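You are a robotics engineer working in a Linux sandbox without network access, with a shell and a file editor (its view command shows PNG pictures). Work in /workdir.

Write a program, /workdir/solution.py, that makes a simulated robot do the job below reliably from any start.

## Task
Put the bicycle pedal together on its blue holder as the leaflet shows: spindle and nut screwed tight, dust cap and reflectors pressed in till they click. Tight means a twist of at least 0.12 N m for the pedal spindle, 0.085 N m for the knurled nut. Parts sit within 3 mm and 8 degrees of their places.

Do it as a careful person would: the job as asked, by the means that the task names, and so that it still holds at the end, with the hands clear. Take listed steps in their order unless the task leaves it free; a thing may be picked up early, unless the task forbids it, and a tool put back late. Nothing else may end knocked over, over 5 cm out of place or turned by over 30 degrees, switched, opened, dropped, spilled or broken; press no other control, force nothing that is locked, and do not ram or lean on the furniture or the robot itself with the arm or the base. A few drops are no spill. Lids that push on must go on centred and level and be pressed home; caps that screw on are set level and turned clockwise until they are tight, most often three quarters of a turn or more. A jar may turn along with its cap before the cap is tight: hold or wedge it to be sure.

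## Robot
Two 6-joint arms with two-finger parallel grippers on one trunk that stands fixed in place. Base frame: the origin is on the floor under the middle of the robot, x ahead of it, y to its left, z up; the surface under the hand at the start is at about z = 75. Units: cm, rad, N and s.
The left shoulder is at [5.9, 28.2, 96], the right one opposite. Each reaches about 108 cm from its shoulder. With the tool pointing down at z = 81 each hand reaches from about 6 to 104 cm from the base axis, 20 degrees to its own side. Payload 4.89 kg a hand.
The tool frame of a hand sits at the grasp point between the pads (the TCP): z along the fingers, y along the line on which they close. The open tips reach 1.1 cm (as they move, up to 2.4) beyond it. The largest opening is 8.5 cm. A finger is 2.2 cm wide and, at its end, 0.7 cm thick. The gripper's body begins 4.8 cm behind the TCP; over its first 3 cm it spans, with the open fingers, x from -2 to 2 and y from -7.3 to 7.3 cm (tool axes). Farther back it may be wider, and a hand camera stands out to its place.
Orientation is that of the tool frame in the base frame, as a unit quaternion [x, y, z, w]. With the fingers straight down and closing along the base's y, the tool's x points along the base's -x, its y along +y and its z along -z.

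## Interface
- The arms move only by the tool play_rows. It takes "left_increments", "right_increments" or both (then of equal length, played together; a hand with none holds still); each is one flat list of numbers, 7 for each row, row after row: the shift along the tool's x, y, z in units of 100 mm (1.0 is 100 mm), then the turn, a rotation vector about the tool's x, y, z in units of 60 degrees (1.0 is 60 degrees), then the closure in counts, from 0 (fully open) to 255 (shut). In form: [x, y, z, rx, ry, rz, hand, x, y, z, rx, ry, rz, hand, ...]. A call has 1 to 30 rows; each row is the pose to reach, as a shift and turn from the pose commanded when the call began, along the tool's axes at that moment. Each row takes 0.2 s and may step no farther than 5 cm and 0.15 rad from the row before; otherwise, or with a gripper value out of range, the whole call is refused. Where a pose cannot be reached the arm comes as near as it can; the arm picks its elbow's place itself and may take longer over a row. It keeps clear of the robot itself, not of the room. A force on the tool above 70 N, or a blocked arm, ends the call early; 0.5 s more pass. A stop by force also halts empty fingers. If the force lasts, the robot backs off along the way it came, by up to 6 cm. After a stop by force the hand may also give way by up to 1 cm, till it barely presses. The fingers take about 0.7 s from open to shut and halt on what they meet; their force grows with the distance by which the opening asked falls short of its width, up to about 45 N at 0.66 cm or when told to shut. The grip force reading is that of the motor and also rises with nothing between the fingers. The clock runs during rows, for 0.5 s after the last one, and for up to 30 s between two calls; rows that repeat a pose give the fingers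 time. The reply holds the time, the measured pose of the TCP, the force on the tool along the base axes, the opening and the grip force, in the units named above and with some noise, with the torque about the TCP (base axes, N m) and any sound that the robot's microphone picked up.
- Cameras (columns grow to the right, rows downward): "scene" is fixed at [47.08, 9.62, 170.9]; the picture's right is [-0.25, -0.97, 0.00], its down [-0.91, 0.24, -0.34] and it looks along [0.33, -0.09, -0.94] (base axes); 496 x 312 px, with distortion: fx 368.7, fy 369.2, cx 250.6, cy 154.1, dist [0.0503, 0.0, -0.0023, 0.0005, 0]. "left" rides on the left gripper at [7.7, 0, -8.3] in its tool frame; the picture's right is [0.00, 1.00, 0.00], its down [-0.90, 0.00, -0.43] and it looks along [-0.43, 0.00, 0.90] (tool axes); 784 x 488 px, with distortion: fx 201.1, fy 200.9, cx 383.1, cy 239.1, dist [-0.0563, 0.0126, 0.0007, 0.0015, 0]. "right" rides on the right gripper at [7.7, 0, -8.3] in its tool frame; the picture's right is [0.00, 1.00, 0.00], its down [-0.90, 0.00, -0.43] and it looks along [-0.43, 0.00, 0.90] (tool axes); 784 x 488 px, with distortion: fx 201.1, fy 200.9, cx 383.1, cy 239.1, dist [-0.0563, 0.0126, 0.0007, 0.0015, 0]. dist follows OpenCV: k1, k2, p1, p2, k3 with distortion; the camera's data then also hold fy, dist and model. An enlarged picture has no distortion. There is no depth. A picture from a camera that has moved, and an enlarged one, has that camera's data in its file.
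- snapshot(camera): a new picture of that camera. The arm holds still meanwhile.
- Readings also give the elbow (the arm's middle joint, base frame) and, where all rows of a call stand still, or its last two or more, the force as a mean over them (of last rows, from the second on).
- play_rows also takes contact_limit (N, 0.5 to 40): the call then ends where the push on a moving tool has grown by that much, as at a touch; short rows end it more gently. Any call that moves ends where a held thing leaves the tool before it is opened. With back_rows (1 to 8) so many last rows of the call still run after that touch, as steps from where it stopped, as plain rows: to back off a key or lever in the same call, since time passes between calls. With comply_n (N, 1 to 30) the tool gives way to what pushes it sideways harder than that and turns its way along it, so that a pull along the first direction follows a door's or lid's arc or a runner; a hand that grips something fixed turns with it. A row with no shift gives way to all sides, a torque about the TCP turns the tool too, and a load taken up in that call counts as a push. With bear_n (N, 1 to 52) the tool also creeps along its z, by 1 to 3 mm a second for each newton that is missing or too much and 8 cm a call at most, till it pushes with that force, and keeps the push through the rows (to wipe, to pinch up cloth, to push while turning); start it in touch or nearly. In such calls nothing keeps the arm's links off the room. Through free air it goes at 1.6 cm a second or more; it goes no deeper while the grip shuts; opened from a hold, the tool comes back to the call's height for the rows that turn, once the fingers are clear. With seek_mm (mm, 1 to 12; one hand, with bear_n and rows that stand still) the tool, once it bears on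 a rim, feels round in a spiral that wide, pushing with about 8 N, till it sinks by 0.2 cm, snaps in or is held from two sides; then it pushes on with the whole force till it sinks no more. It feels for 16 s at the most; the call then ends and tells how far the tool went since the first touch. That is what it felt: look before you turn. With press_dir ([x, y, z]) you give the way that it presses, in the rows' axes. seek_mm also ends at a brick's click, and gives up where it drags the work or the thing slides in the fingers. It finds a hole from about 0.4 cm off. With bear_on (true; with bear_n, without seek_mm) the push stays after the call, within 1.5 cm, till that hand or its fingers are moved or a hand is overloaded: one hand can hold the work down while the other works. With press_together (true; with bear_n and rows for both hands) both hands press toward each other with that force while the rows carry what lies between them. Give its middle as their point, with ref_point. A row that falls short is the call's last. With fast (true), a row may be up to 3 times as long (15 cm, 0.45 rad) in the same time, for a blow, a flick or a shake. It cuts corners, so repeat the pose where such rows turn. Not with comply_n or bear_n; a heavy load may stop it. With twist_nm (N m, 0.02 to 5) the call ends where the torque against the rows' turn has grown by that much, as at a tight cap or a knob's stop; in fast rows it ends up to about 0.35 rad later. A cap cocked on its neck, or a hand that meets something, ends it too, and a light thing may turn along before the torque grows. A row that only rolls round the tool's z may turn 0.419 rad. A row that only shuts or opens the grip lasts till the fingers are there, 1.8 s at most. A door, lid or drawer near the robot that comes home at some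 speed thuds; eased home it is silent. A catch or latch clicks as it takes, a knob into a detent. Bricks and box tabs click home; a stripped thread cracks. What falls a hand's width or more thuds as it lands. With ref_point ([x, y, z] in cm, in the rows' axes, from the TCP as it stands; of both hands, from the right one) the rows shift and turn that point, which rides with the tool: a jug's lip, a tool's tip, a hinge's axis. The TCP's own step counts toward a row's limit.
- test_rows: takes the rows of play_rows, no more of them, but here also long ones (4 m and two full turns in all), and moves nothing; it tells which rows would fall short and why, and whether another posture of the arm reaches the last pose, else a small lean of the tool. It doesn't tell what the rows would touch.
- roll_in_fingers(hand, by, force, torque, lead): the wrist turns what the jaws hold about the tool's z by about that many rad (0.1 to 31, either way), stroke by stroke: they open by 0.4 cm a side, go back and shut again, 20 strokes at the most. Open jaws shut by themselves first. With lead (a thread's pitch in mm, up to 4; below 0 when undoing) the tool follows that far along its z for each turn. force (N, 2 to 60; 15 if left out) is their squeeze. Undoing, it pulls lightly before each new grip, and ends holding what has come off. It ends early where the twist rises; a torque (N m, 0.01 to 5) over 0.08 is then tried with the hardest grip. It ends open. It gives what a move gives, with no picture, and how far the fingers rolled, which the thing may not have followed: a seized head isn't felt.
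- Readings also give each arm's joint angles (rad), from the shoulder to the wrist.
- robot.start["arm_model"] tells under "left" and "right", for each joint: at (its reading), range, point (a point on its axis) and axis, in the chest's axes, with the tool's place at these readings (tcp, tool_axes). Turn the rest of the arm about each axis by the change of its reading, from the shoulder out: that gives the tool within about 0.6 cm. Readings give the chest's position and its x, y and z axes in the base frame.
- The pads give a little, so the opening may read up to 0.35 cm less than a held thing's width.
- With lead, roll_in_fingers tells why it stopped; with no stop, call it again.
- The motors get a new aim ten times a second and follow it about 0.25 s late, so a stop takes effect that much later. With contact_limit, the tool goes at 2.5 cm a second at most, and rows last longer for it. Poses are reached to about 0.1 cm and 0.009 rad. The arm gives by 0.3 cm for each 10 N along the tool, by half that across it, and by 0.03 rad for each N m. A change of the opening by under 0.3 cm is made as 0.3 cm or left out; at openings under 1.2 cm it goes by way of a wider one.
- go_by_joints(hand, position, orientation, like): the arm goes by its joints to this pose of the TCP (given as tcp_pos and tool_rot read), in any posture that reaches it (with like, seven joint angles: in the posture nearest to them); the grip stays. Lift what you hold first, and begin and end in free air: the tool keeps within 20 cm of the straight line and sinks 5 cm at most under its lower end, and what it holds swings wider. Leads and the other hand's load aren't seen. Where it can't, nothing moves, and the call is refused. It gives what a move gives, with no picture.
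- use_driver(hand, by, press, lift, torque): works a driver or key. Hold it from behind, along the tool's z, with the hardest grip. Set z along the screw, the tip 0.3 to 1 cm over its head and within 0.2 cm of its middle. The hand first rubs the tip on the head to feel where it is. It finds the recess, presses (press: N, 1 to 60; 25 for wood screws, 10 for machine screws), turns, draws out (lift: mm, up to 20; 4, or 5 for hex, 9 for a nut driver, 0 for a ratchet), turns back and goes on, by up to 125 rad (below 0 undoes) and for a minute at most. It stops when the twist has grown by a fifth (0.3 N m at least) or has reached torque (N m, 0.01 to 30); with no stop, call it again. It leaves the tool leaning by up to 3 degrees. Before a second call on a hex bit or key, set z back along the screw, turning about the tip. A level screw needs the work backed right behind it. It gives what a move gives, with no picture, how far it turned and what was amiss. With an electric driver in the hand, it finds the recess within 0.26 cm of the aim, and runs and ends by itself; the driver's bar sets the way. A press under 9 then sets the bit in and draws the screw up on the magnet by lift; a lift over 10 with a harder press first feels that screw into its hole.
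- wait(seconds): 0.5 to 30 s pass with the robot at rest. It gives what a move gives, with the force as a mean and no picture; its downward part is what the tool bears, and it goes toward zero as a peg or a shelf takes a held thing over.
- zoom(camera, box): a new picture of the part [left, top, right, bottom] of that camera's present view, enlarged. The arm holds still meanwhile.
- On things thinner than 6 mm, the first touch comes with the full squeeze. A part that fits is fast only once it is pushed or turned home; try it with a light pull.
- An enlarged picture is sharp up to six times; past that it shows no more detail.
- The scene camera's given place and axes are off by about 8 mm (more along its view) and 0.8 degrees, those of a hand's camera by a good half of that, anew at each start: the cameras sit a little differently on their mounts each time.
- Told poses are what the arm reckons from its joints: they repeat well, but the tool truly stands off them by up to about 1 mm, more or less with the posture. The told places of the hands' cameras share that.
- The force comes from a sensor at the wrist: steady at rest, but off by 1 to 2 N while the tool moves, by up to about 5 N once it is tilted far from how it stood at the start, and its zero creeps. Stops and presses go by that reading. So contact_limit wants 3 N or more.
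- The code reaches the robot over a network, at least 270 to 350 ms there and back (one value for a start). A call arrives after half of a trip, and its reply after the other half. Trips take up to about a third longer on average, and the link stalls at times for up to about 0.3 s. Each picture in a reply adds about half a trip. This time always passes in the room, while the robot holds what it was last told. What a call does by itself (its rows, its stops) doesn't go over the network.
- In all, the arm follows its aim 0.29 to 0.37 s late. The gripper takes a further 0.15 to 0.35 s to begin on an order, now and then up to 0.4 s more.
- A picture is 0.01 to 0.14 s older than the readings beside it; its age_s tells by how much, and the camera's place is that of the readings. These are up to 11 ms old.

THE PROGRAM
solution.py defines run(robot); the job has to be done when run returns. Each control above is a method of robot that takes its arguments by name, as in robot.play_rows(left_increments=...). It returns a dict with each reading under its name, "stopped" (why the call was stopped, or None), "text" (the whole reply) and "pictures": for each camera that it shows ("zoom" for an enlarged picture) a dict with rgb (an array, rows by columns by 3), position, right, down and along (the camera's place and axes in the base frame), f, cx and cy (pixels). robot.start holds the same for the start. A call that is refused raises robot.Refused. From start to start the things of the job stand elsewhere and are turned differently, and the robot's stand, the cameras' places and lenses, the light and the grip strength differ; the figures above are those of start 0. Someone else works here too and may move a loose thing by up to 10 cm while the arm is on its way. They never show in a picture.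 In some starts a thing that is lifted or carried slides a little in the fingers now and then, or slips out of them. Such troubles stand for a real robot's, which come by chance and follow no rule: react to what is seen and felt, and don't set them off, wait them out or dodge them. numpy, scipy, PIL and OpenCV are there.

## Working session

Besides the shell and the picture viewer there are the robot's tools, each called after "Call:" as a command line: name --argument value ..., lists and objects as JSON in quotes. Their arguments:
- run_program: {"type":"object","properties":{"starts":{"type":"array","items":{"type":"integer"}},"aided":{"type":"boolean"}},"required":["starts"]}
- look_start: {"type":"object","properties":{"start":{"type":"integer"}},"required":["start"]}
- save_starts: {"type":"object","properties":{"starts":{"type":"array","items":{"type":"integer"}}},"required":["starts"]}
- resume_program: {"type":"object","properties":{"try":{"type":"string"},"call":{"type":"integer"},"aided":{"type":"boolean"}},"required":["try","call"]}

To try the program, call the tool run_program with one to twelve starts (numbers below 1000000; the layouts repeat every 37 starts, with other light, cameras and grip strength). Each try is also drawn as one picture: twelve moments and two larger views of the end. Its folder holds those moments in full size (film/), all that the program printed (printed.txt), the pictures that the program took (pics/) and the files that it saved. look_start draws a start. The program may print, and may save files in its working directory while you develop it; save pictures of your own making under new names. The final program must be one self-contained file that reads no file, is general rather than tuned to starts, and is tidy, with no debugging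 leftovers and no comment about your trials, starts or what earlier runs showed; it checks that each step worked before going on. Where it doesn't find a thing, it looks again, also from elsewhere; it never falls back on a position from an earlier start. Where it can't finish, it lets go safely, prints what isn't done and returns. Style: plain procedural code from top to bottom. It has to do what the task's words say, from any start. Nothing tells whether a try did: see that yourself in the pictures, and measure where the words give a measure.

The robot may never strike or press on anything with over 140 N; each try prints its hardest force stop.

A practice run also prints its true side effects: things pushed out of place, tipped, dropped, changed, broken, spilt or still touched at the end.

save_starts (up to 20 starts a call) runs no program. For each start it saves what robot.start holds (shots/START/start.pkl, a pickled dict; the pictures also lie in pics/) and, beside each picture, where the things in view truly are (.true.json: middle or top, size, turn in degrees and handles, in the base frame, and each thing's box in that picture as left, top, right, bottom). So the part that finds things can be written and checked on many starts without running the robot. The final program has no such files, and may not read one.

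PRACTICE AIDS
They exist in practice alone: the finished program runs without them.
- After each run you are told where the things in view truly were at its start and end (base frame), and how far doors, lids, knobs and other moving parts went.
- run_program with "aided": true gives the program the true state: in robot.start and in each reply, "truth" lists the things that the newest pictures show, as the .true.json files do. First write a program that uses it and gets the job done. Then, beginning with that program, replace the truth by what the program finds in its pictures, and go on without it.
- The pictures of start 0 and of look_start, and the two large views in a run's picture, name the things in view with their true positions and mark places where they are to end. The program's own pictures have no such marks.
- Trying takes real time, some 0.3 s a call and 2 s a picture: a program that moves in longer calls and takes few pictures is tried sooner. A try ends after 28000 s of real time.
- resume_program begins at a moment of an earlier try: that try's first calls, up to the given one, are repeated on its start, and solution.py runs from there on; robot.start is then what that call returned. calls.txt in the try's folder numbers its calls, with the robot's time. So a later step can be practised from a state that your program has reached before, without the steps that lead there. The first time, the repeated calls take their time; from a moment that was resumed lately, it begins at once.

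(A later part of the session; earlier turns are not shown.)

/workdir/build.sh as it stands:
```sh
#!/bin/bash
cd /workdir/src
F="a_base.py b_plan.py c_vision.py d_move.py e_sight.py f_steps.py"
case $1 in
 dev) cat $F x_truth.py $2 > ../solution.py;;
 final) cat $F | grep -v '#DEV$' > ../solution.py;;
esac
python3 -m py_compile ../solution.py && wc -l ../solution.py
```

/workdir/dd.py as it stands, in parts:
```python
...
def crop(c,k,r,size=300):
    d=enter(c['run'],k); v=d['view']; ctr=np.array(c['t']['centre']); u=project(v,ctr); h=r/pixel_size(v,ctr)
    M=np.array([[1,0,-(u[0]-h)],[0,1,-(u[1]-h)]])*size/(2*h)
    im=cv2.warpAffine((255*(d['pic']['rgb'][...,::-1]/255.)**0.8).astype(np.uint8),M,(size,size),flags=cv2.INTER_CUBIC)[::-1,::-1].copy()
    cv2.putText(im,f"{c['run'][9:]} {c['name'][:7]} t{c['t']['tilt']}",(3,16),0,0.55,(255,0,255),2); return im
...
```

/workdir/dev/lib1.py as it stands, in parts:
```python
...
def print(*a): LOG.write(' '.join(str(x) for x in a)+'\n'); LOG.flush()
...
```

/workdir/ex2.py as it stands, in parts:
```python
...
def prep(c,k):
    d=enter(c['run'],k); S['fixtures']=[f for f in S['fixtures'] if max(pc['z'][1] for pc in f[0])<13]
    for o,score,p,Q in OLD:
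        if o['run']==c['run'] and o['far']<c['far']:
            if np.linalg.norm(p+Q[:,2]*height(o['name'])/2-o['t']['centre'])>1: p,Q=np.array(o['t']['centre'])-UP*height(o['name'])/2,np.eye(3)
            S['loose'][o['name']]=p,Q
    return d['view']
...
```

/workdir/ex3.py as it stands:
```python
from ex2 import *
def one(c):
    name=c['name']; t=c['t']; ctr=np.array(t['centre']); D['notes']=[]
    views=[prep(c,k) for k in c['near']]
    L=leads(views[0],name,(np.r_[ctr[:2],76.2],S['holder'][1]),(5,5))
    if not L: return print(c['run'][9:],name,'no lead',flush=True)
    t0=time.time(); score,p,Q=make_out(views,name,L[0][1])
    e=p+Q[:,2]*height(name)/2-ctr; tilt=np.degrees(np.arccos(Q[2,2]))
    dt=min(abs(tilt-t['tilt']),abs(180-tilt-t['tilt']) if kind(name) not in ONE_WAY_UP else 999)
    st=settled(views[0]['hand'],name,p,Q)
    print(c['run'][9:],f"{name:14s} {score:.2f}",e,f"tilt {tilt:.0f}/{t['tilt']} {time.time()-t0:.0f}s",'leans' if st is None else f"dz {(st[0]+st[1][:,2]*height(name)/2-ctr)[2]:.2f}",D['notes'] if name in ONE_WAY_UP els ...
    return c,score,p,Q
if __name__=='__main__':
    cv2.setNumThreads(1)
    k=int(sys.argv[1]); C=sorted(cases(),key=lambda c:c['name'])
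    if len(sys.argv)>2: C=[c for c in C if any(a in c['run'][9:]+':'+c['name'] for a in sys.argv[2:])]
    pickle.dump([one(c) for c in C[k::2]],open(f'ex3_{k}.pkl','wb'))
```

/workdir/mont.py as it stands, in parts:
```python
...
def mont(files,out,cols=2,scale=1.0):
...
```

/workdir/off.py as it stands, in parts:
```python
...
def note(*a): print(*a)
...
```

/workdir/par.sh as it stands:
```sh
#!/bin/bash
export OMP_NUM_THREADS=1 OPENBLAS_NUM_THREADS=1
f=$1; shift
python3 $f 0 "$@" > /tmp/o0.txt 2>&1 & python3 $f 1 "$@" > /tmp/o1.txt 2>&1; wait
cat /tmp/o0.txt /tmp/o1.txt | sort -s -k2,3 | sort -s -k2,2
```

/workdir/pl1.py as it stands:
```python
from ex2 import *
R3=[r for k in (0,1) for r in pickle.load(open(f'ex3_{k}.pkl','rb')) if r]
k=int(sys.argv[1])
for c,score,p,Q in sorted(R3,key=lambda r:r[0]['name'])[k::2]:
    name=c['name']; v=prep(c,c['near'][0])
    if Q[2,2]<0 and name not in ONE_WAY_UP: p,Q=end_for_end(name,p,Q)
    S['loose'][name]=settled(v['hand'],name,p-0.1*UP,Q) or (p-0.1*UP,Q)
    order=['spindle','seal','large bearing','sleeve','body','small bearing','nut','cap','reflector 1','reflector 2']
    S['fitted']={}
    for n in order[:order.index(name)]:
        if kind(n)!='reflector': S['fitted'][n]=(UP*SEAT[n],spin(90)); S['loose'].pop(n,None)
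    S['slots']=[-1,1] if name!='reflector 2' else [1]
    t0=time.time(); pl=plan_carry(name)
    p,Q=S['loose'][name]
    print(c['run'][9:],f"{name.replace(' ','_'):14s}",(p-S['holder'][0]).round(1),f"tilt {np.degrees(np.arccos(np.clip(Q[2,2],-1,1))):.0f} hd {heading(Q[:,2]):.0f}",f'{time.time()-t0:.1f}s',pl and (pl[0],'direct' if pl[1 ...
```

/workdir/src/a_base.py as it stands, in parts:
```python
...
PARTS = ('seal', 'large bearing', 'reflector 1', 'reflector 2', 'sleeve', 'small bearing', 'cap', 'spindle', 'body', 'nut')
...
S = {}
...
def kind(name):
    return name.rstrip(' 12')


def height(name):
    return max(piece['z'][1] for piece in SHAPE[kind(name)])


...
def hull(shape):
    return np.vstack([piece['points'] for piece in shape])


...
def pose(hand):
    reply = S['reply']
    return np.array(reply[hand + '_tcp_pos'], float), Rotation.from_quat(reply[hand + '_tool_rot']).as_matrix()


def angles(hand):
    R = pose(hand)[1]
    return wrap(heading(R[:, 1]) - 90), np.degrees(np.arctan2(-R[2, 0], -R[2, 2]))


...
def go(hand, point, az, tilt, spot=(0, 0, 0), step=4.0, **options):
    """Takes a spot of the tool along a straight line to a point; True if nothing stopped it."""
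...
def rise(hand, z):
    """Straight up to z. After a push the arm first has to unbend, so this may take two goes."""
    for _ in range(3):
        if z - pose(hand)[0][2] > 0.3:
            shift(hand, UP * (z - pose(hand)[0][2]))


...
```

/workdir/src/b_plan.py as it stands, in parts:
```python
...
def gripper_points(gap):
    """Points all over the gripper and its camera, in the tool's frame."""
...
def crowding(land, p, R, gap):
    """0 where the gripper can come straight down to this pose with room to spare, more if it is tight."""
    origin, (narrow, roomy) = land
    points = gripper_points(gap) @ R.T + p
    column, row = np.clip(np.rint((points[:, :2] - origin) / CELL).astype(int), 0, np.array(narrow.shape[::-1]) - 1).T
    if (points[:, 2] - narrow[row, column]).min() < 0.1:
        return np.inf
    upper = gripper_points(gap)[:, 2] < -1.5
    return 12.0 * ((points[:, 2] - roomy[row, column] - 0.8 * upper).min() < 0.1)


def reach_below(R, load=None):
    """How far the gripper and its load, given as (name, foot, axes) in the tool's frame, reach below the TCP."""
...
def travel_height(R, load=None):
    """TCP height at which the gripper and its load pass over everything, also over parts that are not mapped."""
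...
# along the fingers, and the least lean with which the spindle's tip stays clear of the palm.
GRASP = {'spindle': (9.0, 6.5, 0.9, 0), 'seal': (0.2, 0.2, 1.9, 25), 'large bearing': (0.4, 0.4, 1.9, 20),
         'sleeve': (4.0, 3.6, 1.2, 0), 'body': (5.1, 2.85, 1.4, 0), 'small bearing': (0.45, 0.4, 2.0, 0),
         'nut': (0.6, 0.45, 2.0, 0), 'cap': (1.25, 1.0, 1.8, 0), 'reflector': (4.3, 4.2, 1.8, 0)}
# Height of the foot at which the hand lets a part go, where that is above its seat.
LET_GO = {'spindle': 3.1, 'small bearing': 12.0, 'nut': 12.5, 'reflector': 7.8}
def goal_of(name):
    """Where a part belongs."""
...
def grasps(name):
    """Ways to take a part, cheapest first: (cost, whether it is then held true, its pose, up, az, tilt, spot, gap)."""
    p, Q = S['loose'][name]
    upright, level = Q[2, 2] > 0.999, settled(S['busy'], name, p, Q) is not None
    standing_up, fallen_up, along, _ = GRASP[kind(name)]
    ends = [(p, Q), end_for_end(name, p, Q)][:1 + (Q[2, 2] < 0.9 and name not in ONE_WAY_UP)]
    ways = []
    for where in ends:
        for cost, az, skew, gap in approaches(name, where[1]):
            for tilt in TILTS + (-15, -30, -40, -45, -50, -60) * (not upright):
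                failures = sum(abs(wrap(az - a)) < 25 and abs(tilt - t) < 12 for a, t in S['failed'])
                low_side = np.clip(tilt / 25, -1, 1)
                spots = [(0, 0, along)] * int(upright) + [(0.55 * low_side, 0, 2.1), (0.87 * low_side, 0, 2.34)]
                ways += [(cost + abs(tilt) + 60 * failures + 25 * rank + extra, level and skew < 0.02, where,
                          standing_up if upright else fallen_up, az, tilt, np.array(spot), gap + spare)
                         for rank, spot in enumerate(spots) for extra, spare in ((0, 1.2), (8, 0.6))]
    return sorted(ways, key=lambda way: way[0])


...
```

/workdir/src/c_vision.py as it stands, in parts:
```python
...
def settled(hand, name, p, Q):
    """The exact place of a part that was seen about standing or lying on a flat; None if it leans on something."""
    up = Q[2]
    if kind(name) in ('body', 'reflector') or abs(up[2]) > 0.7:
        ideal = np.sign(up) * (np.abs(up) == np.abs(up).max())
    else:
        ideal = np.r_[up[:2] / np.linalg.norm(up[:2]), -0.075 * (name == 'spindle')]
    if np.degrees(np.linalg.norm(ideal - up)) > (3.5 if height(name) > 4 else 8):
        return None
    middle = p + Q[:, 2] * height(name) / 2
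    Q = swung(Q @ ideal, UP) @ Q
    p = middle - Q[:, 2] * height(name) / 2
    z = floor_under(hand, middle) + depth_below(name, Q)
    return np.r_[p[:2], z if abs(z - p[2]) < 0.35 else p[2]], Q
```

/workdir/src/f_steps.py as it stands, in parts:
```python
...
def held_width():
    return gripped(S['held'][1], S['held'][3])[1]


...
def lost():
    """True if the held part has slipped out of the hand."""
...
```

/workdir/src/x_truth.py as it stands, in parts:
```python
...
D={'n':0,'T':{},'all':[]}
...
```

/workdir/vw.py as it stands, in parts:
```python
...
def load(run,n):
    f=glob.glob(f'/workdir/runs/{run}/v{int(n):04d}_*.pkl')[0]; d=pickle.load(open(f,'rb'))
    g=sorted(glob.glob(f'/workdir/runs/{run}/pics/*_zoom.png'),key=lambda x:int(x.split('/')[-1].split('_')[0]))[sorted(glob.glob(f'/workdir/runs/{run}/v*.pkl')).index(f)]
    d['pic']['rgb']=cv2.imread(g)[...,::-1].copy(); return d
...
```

```bash
cd /workdir; python3 - <<'EOF'
def sub(f,a,b,n=1):
    s=open(f).read(); assert a in s,(f,a); open(f,'w').write(s.replace(a,b,n))
B='src/b_plan.py'
sub(B,"""    if (points[:, 2] - narrow[row, column]).min() < 0.1:
        return np.inf
    upper = gripper_points(gap)[:, 2] < -1.5
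    return 12.0 * ((points[:, 2] - roomy[row, column] - 0.8 * upper).min() < 0.1)
""","""    upper = gripper_points(gap)[:, 2] < -1.5
    if (points[:, 2] - narrow[row, column] - 0.15 * upper).min() < -0.05:
        return np.inf
    return 12.0 * ((points[:, 2] - roomy[row, column] - 0.8 * upper).min() < 0.1)
""")
sub(B,"""GRASP = {'spindle': (9.0, 6.5, 0.9, 0), 'seal': (0.2, 0.2, 1.9, 25), 'large bearing': (0.4, 0.4, 1.9, 20),
         'sleeve': (4.0, 3.6, 1.2, 0), 'body': (5.1, 2.85, 1.4, 0), 'small bearing': (0.45, 0.4, 2.0, 0),
         'nut': (0.6, 0.45, 2.0, 0), 'cap': (1.25, 1.0, 1.8, 0), 'reflector': (4.3, 4.2, 1.8, 0)}
""","""GRASP = {'spindle': (9.0, (6.5, 8.5, 4.8), 0.9, 0), 'seal': (0.2, (0.2,), 1.9, 25), 'large bearing': (0.4, (0.4,), 1.9, 20),
         'sleeve': (4.0, (3.6, 2.5), 1.2, 0), 'body': (5.1, (2.85,), 1.4, 0), 'small bearing': (0.45, (0.4,), 2.0, 0),
         'nut': (0.6, (0.45,), 2.0, 0), 'cap': (1.25, (1.0,), 1.8, 0), 'reflector': (4.3, (4.2,), 1.8, 0)}
""")
sub(B,"standing_up, fallen_up, along, _","standing_up, fallen_ups, along, _")
sub(B,"""                ways += [(cost + abs(tilt) + 60 * failures + 25 * rank + extra, level and skew < 0.02, where,
                          standing_up if upright else fallen_up, az, tilt, np.array(spot), gap + spare)
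                         for rank, spot in enumerate(spots) for extra, spare in ((0, 1.2), (8, 0.6))]
""","""                ways += [(cost + abs(tilt) + 60 * failures + 25 * i + 10 * j + 8 * k, level and skew < 0.02, where,
                          up, az, tilt, np.array(spot), gap + spare)
                         for i, spot in enumerate(spots) for j, up in enumerate([standing_up] if upright else fallen_ups)
                         for k, spare in enumerate((1.2, 0.6))]
""")
EOF
time ./par.sh ex3.py > /tmp/ex3.txt; grep -c . /tmp/ex3.txt; grep 'BAD\|no lead\|Error' /tmp/ex3.txt
```

```text
Still running in the background as job /tmp/bash_jobs.1000/6b5594e0b623 (pid 9774).
```

```bash
cd /workdir; cat /tmp/bash_jobs.1000/6b5594e0b623/stdout; ./par.sh pl1.py | sed 's/array//' | grep -v "tilt 0 .*direct"
```

```text
84
38 body           0.25 [ 0.09 -0.18  0.21] tilt 88/82 40s leans [] 164 BAD
40 nut            0.50 [ 0.03 -0.01  0.05] tilt 174/180 6s dz 0.08   BAD
50 reflector 2    0.51 [ 2.77  0.19 -0.07] tilt 94/90 28s leans   BAD
37 body           [  5.8 -12.8   2.4] tilt 100 hd 151 0.3s ('right', 'STAGE', -29, 0, ([0. , 0. , 2.1]), 4.0)
48 body           [  3.3 -14.4   1.4] tilt 90 hd 146 0.2s ('right', 'direct', 146, -45, ([-0.55,  0.  ,  2.1 ]), 4.0)
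38 body           [  1.5 -16.1   1.7] tilt 88 hd 164 0.2s ('right', 'STAGE', -16, 45, ([0.55, 0.  , 2.1 ]), 4.0)
45 body           [ 8.  -3.2  1.4] tilt 90 hd 20 0.2s ('right', 'STAGE', 20, 25, ([0.55, 0.  , 2.1 ]), 4.0)
41 body           [15.1  2.6  1.3] tilt 90 hd -112 0.1s ('right', 'STAGE', -112, -50, ([-0.55,  0.  ,  2.1 ]), 4.0)
43 body           [6.9 7.2 2.6] tilt 89 hd -88 0.3s ('right', 'STAGE', -80, -60, ([-0.55,  0.  ,  2.1 ]), 4.3)
48 cap            [ -7.  -31.4   2. ] tilt 180 hd 156 1.1s ('right', 'STAGE', 0, 45, ([0.55, 0.  , 2.1 ]), 3.8)
37 cap            [ -1.2 -11.    1.3] tilt 90 hd 93 0.7s ('right', 'STAGE', 93, 6, ([0.13, 0.  , 2.1 ]), 3.8)
7 cap            [ -9.5 -22.5   2. ] tilt 180 hd 177 1.5s ('left', 'STAGE', 0, 45, ([0.55, 0.  , 2.1 ]), 3.8)
41 cap            [-14.2   6.8   1.3] tilt 90 hd 4 0.2s ('left', 'direct', 4, -30, ([-0.55,  0.  ,  2.1 ]), 3.8)
43 cap            [-14.5 -17.9   2. ] tilt 180 hd 176 1.4s ('right', 'STAGE', 0, 45, ([0.55, 0.  , 2.1 ]), 3.8)
38 cap            [-7.8 -8.9  1.3] tilt 90 hd -56 0.3s ('right', 'direct', -56, -40, ([-0.55,  0.  ,  2.1 ]), 3.8)
45 large_bearing  [-0.4  8.6  0. ] tilt 0 hd -82 1.2s None
50 large_bearing  [1.5 7.6 0.5] tilt 27 hd 90 2.5s ('left', 'STAGE', -90, 15, ([0.33, 0.  , 2.1 ]), 3.4)
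48 nut            [-1.9 -9.3  0.8] tilt 90 hd -11 0.2s ('right', 'direct', -11, 45, ([0.55, 0.  , 2.1 ]), 2.9)
50 nut            [-2.7 -8.4  0.4] tilt 32 hd 2 3.0s ('right', 'STAGE', 50, 3, ([0.07, 0.  , 2.1 ]), 3.4)
7 reflector_1    [  8.5 -23.4   0.9] tilt 90 hd -157 0.6s ('right', 'STAGE', 23, 45, ([0.55, 0.  , 2.1 ]), 1.8)
41 reflector_1    [  8.5 -12.1   0.2] tilt 89 hd -159 0.8s ('right', 'STAGE', 21, 45, ([0.87, 0.  , 2.34]), 3.0)
50 reflector_1    [  2.2 -20.    0.1] tilt 90 hd 93 1.4s ('right', 'STAGE', -87, 0, ([0. , 0. , 2.1]), 3.4)
40 reflector_1    [  0.3 -10.4   0.7] tilt 90 hd -179 0.9s ('right', 'STAGE', 1, 45, ([0.55, 0.  , 2.1 ]), 1.8)
48 reflector_1    [ 10.  -28.2   0.3] tilt 89 hd 123 1.0s ('right', 'STAGE', -57, 45, ([0.87, 0.  , 2.34]), 3.0)
37 reflector_1    [  4.2 -15.3   0.2] tilt 89 hd 85 1.2s ('right', 'STAGE', -95, -45, ([-0.87,  0.  ,  2.34]), 3.6)
45 reflector_1    [  4.2 -12.6   0.2] tilt 89 hd -87 1.3s ('right', 'STAGE', -87, 0, ([0. , 0. , 2.1]), 3.3)
43 reflector_2    [ 10.6 -19.8   0.8] tilt 90 hd 178 0.6s ('right', 'STAGE', 0, 45, ([0.55, 0.  , 2.1 ]), 1.9)
41 reflector_2    [  1.4 -19.3   0.8] tilt 90 hd -179 0.9s ('right', 'STAGE', 1, 45, ([0.55, 0.  , 2.1 ]), 1.8)
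50 reflector_2    [  4.2 -19.8  -0. ] tilt 86 hd 90 1.3s ('right', 'STAGE', 50, 15, ([0.33, 0.  , 2.1 ]), 5.1)
40 reflector_2    [  1.4 -14.9   0.1] tilt 88 hd -92 1.4s ('right', 'STAGE', -91, -45, ([-0.87,  0.  ,  2.34]), 3.3)
48 reflector_2    [ 12.3 -25.9   0.8] tilt 90 hd 2 0.5s ('right', 'STAGE', 2, 45, ([0.55, 0.  , 2.1 ]), 1.2)
37 reflector_2    [  2.7 -24.1   0.2] tilt 90 hd 152 1.1s ('right', 'STAGE', -28, 0, ([0. , 0. , 2.1]), 3.2)
45 reflector_2    [  0.5 -13.6   0.8] tilt 90 hd 174 1.0s ('right', 'STAGE', -6, 45, ([0.55, 0.  , 2.1 ]), 1.8)
37 seal           [-2.2  7.8  0.4] tilt 24 hd 91 1.4s ('left', 'STAGE', -80, 0, ([0. , 0. , 2.1]), 3.5)
43 sleeve         [ 8.  -7.3  0.7] tilt 90 hd 178 1.2s ('right', 'STAGE', -2, 3, ([0.07, 0.  , 2.1 ]), 2.6)
37 sleeve         [11.7 -0.9  0.7] tilt 90 hd 179 1.3s ('left', 'STAGE', 10, 20, ([0.44, 0.  , 2.1 ]), 3.0)
40 sleeve         [12.8 -5.2  0.7] tilt 90 hd 148 0.6s ('left', 'direct', 148, -30, ([-0.87,  0.  ,  2.34]), 2.6)
45 sleeve         [4.2 6.2 0.7] tilt 90 hd 125 0.4s ('left', 'direct', 125, -45, ([-0.55,  0.  ,  2.1 ]), 2.6)
43 spindle        [ 2.9 11.7  0.7] tilt 31 hd -1 2.6s ('left', 'STAGE', -1, 6, ([0.13, 0.  , 2.1 ]), 2.0)
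50 spindle        [ 0.8 11.7  1.3] tilt 94 hd -148 0.7s ('left', 'direct', 32, 50, ([0.55, 0.  , 2.1 ]), 2.0)
37 spindle        [-0.5  7.4  1.3] tilt 94 hd 89 2.3s ('left', 'STAGE', -110, 10, ([0.22, 0.  , 2.1 ]), 2.8)
40 spindle        [-4.1  9.2  1.3] tilt 94 hd 80 0.6s ('left', 'direct', 80, -50, ([-0.55,  0.  ,  2.1 ]), 2.0)
45 spindle        [2.8 9.8 1.2] tilt 94 hd 136 0.5s ('left', 'direct', 136, -50, ([-0.55,  0.  ,  2.1 ]), 2.0)
```

```bash
cd /workdir; python3 - <<'EOF'
def sub(f,a,b,n=1):
    s=open(f).read(); assert a in s,(f,a); open(f,'w').write(s.replace(a,b,n))
sub('src/c_vision.py',"""    if np.degrees(np.linalg.norm(ideal - up)) > (3.5 if height(name) > 4 else 8):
        return None
""","""    roll_shows = 0.2 if kind(name) == 'reflector' and ideal[2] == 0 else 1
    if np.degrees(np.linalg.norm((ideal - up) * [roll_shows, roll_shows, 1])) > (5 if height(name) > 4 else 8):
        return None
""")
EOF
cat > t15.py <<'EOF'
from ex2 import *
R3=[r for k in (0,1) for r in pickle.load(open(f'ex3_{k}.pkl','rb')) if r]
c,score,p,Q=next(r for r in R3 if r[0]['run'].endswith('45') and r[0]['name']=='large bearing')
v=prep(c,c['near'][0]); print(S['holder'],S['board'])
for n,(a,b) in S['loose'].items(): print(n,a-S['holder'][0],b[:,2])
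for f in S['fixtures']: print(f[1]-S['holder'][0],hull(f[0]).max(0))
mont([crop(c,k,6,400) for k in c['near']],'/workdir/pics/m.png',3,1)
EOF
python3 t15.py; ./par.sh pl1.py | sed 's/array//' | grep  "reflector"
```

```text
(array([83.95,  3.91, 76.22]), array([[ 1., -0.,  0.],
       [ 0.,  1.,  0.],
       [ 0.,  0.,  1.]])) {'right': np.float64(76.18575923113991), 'left': np.float64(76.21978559230755)}
seal [-6.06 21.92  1.  ] [0. 0. 1.]
reflector 2 [  3.41 -29.66   0.37] [0. 0. 1.]
spindle [ 2.99 15.    0.6 ] [0. 0. 1.]
body [ 7.79 -4.19 -0.03] [0. 0. 1.]
nut [ -6.13 -20.88   0.57] [0. 0. 1.]
cap [-10.88 -19.35  -0.03] [-0.04  0.    1.  ]
sleeve [ 1.38 10.27  0.69] [ 0.57 -0.82 -0.01]
small bearing [-4.05 -8.81  0.06] [0.02 0.   1.  ]
reflector 1 [  4.15 -12.61   0.3 ] [ 0.05 -1.    0.02]
[  8.35 -29.82   0.37] [1.1  2.5  1.34]
[ -5.96 -12.94   0.8 ] [0.62 0.62 0.7 ]
[ 3.15 29.08  0.78] [0.85 0.85 0.7 ]
43 reflector_1    [  1.1 -12.    0. ] tilt 0 hd -46 0.0s ('right', 'direct', 1, 0, ([0. , 0. , 1.8]), 1.2)
7 reflector_1    [  8.5 -23.4   0.9] tilt 90 hd -157 0.6s ('right', 'STAGE', 23, 45, ([0.55, 0.  , 2.1 ]), 1.8)
41 reflector_1    [  8.5 -12.1   0.3] tilt 90 hd -159 0.2s ('right', 'direct', 21, 45, ([0.87, 0.  , 2.34]), 2.8)
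50 reflector_1    [  2.2 -20.    0.3] tilt 90 hd 93 0.4s ('right', 'direct', -87, -45, ([-0.87,  0.  ,  2.34]), 2.8)
40 reflector_1    [  0.3 -10.4   0.7] tilt 90 hd -179 0.9s ('right', 'STAGE', 1, 45, ([0.55, 0.  , 2.1 ]), 1.8)
48 reflector_1    [ 10.  -28.2   0.3] tilt 90 hd 123 0.3s ('right', 'direct', -57, 45, ([0.87, 0.  , 2.34]), 2.8)
37 reflector_1    [  4.2 -15.3   0.3] tilt 90 hd 85 0.3s ('right', 'direct', -95, -45, ([-0.87,  0.  ,  2.34]), 2.8)
45 reflector_1    [  4.2 -12.6   0.3] tilt 90 hd -87 0.4s ('right', 'direct', -87, -40, ([-0.87,  0.  ,  2.34]), 2.8)
43 reflector_2    [ 10.6 -19.8   0.8] tilt 90 hd 178 0.6s ('right', 'STAGE', 0, 45, ([0.55, 0.  , 2.1 ]), 1.9)
7 reflector_2    [  4.4 -16.8   0.1] tilt 0 hd -4 0.1s ('right', 'direct', 4, 20, ([0. , 0. , 1.8]), 1.2)
41 reflector_2    [  1.4 -19.3   0.8] tilt 90 hd -179 0.8s ('right', 'STAGE', 1, 45, ([0.55, 0.  , 2.1 ]), 1.8)
50 reflector_2    [  4.2 -19.8   0.3] tilt 90 hd 89 1.1s ('right', 'STAGE', 50, 15, ([0.33, 0.  , 2.1 ]), 5.1)
40 reflector_2    [  1.4 -14.9   0.2] tilt 90 hd -91 0.6s ('right', 'direct', -91, -50, ([-0.87,  0.  ,  2.34]), 2.8)
48 reflector_2    [ 12.3 -25.9   0.8] tilt 90 hd 2 0.5s ('right', 'STAGE', 2, 45, ([0.55, 0.  , 2.1 ]), 1.2)
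37 reflector_2    [  2.7 -24.1   0.3] tilt 90 hd 152 0.3s ('left', 'direct', -28, 45, ([0.87, 0.  , 2.34]), 2.8)
45 reflector_2    [  0.5 -13.6   0.8] tilt 90 hd 174 0.9s ('right', 'STAGE', -6, 45, ([0.55, 0.  , 2.1 ]), 1.8)
```

View /workdir/pics/m.png

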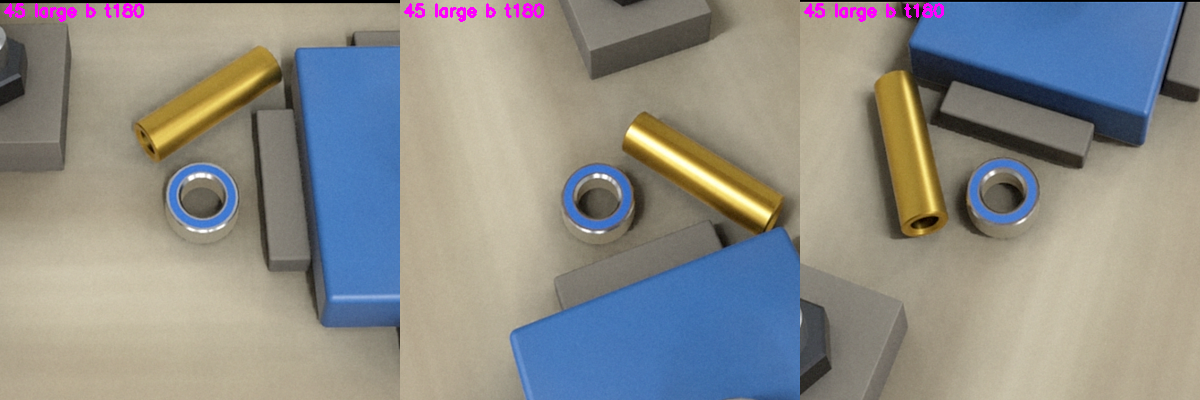

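```bash
cd /workdir; cat > src/z_slip.py <<'EOF'
_line_up=line_up
def line_up(hand,name,entry):
    rng=D.setdefault('rng',np.random.default_rng(int(abs(S['robot'].start['right_tcp_pos'][0]*1000+S['robot'].start['left_tcp_pos'][1]*77))))
    if name in D.setdefault('dropped',set()) or name not in D.get('drop',PARTS): return _line_up(hand,name,entry)
    D['dropped'].add(name)
    rise(hand,travel_height(pose(hand)[1]))
    p=pose(hand)[0]; az,tilt=angles(hand); way=(goal_of(name)[0]-p)*[1,1,0]; L=np.linalg.norm(way)
    a=rng.uniform(0,max(1,L-6))
    go(hand,p+way*a/L,az,tilt)
    S['gap'][hand]=held_width()+1.2
    go(hand,p+way*min(0.95,(a+7)/L),az,tilt,step=2.0)
    note('DROP',name,p+way*a/L-S['holder'][0])
    S['gap'][hand]=0
    lost()
    return None
EOF
./build.sh dev z_slip.py
```

```text
1802 ../solution.py
```

Call:
run_program --starts '[54,55,56,74]' --aided true

```text
start 54: the program ran to its end; ended at 880 s after 401 calls; force stops 0; side effects: none; picture: runs/029_start54/film.png
truly, at the start (base frame, cm): seal ring middle [78.0, 26.0, 77.4], turned -90.0 degrees; large bearing middle [87.0, 33.0, 77.4], turned -90.0 degrees; spacer sleeve middle [96.1, 15.2, 78.7], turned 170.0 degrees; pedal body middle [94.1, -6.0, 79.2], turned -179.0 degrees; small bearing middle [78.0, -9.0, 77.4], turned -90.0 degrees; pedal spindle middle [87.0, 19.0, 82.0], turned -90.0 degrees; knurled nut middle [78.0, -17.0, 77.2], turned -90.0 degrees; dust cap middle [75.8, -29.8, 77.2], turned -36.0 degrees; pedal reflector middle [87.5, -26.0, 79.1], turned -90.0 degrees; pedal reflector middle [92.5, -26.0, 79.1], turned -90.0 degrees
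truly, at the end (base frame, cm): seal ring middle [77.2, 14.2, 76.4], turned 70.0 degrees; large bearing middle [87.0, 33.0, 77.4], turned -90.0 degrees; spacer sleeve middle [96.1, 15.2, 78.7], turned 170.0 degrees; pedal body middle [94.1, -6.0, 79.2], turned -179.0 degrees; small bearing middle [78.0, -9.0, 77.4], turned -90.0 degrees; pedal spindle middle [84.0, 4.0, 83.9], turned -56.0 degrees; knurled nut middle [78.0, -17.0, 77.2], turned -90.0 degrees; dust cap middle [75.8, -29.8, 77.2], turned -36.0 degrees; pedal reflector middle [87.5, -26.0, 79.1], turned -90.0 degrees; pedal reflector middle [92.5, -26.0, 79.1], turned -90.0 degrees
Stopped: the seal would not go onto its place. Not done: seal ring, large bearing, sleeve, body, small bearing, nut, dust cap, body in line, first reflector, second reflector, last check of the body.

start 55: the program ran to its end; ended at 1093 s after 477 calls; force stops 0; side effects: none; picture: runs/029_start55/film.png
truly, at the start (base frame, cm): seal ring middle [78.0, 21.0, 77.4], turned -90.0 degrees; large bearing middle [87.0, 28.0, 77.4], turned -90.0 degrees; spacer sleeve middle [92.6, 13.0, 78.7], turned 12.0 degrees; pedal body middle [86.6, -18.0, 79.2], turned -56.0 degrees; small bearing middle [78.0, -14.0, 77.4], turned -90.0 degrees; pedal spindle middle [87.0, 14.0, 82.0], turned -90.0 degrees; knurled nut middle [78.0, -22.0, 77.2], turned -90.0 degrees; dust cap middle [74.7, -39.3, 77.2], turned -98.0 degrees; pedal reflector middle [87.5, -31.0, 79.1], turned -90.0 degrees; pedal reflector middle [92.5, -31.0, 79.1], turned -90.0 degrees; pedal holder middle [84.0, -1.0, 78.0], turned -90.0 degrees; pedal project board middle [84.0, -1.0, 76.7], turned -90.0 degrees
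truly, at the end (base frame, cm): seal ring middle [76.2, 16.6, 76.4], turned -73.0 degrees; large bearing middle [87.0, 28.0, 77.4], turned -90.0 degrees; spacer sleeve middle [92.6, 13.0, 78.7], turned 12.0 degrees; pedal body middle [86.6, -18.0, 79.2], turned -56.0 degrees; small bearing middle [78.0, -14.0, 77.4], turned -90.0 degrees; pedal spindle middle [84.0, -0.9, 83.9], turned 59.0 degrees; knurled nut middle [78.0, -22.0, 77.2], turned -90.0 degrees; dust cap middle [74.7, -39.3, 77.2], turned -98.0 degrees; pedal reflector middle [87.5, -31.0, 79.1], turned -90.0 degrees; pedal reflector middle [92.5, -31.0, 79.1], turned -90.0 degrees
Stopped: the seal would not go onto its place. Not done: seal ring, large bearing, sleeve, body, small bearing, nut, dust cap, body in line, first reflector, second reflector, last check of the body.

start 56: the program ran to its end; ended at 1204 s after 545 calls; force stops 0; side effects: none; picture: runs/029_start56/film.png
truly, at the start (base frame, cm): seal ring middle [83.0, 26.0, 77.4], turned -90.0 degrees; large bearing middle [92.0, 33.0, 77.4], turned -90.0 degrees; spacer sleeve middle [88.8, 23.5, 78.7], turned -33.0 degrees; pedal body middle [96.1, -8.9, 79.2], turned -5.0 degrees; small bearing middle [83.0, -9.0, 77.4], turned -90.0 degrees; pedal spindle middle [92.0, 19.0, 82.0], turned -90.0 degrees; knurled nut middle [83.0, -17.0, 77.2], turned -90.0 degrees; dust cap middle [75.6, -31.4, 77.2], turned 84.0 degrees; pedal reflector middle [92.5, -26.0, 79.1], turned -90.0 degrees; pedal reflector middle [97.5, -26.0, 79.1], turned -90.0 degrees; pedal holder middle [89.0, 4.0, 78.0], turned -90.0 degrees; pedal project board middle [89.0, 4.0, 76.7], turned -90.0 degrees
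truly, at the end (base frame, cm): seal ring middle [86.3, 18.3, 76.4], turned -94.0 degrees; large bearing middle [92.0, 33.0, 77.4], turned -90.0 degrees; spacer sleeve middle [88.8, 23.5, 78.7], turned -33.0 degrees; pedal body middle [96.1, -8.9, 79.2], turned -5.0 degrees; small bearing middle [83.0, -9.0, 77.4], turned -90.0 degrees; pedal spindle middle [88.9, 4.0, 83.9], turned 130.0 degrees; knurled nut middle [83.0, -17.0, 77.2], turned -90.0 degrees; dust cap middle [75.6, -31.4, 77.2], turned 84.0 degrees; pedal reflector middle [92.5, -26.0, 79.1], turned -90.0 degrees; pedal reflector middle [97.5, -26.0, 79.1], turned -90.0 degrees
Stopped: the seal would not go onto its place. Not done: seal ring, large bearing, sleeve, body, small bearing, nut, dust cap, body in line, first reflector, second reflector, last check of the body.

start 74: the program ran to its end; ended at 996 s after 439 calls; force stops 2, the hardest at 70 N; side effects: none; picture: runs/029_start74/film.png
truly, at the start (base frame, cm): seal ring middle [78.0, 26.0, 77.4], turned -90.0 degrees; large bearing middle [87.0, 33.0, 77.4], turned -90.0 degrees; spacer sleeve middle [92.5, 2.4, 78.7], turned -162.0 degrees; pedal body middle [92.3, -15.6, 79.2], turned 87.0 degrees; small bearing middle [78.0, -9.0, 77.4], turned -90.0 degrees; pedal spindle middle [87.0, 19.0, 82.0], turned -90.0 degrees; knurled nut middle [78.0, -17.0, 77.2], turned -90.0 degrees; dust cap middle [75.7, -31.9, 77.2], turned -161.0 degrees; pedal reflector middle [87.5, -26.0, 79.1], turned -90.0 degrees; pedal reflector middle [92.5, -26.0, 79.1], turned -90.0 degrees; pedal holder middle [84.0, 4.0, 78.0], turned -90.0 degrees; pedal project board middle [84.0, 4.0, 76.7], turned -90.0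 degrees
truly, at the end (base frame, cm): seal ring middle [80.2, 19.0, 77.3], turned -34.0 degrees; large bearing middle [87.0, 33.0, 77.4], turned -90.0 degrees; spacer sleeve middle [92.5, 2.4, 78.7], turned -162.0 degrees; pedal body middle [92.3, -15.6, 79.2], turned 87.0 degrees; small bearing middle [78.0, -9.0, 77.4], turned -90.0 degrees; pedal spindle middle [84.0, 4.1, 83.9], turned -28.0 degrees; knurled nut middle [78.0, -17.0, 77.2], turned -90.0 degrees; dust cap middle [75.7, -31.9, 77.2], turned -161.0 degrees; pedal reflector middle [87.5, -26.0, 79.1], turned -90.0 degrees; pedal reflector middle [92.5, -26.0, 79.1], turned -90.0 degrees
Stopped: the seal would not go onto its place. Not done: seal ring, large bearing, sleeve, body, small bearing, nut, dust cap, body in line, first reflector, second reflector, last check of the body.
```

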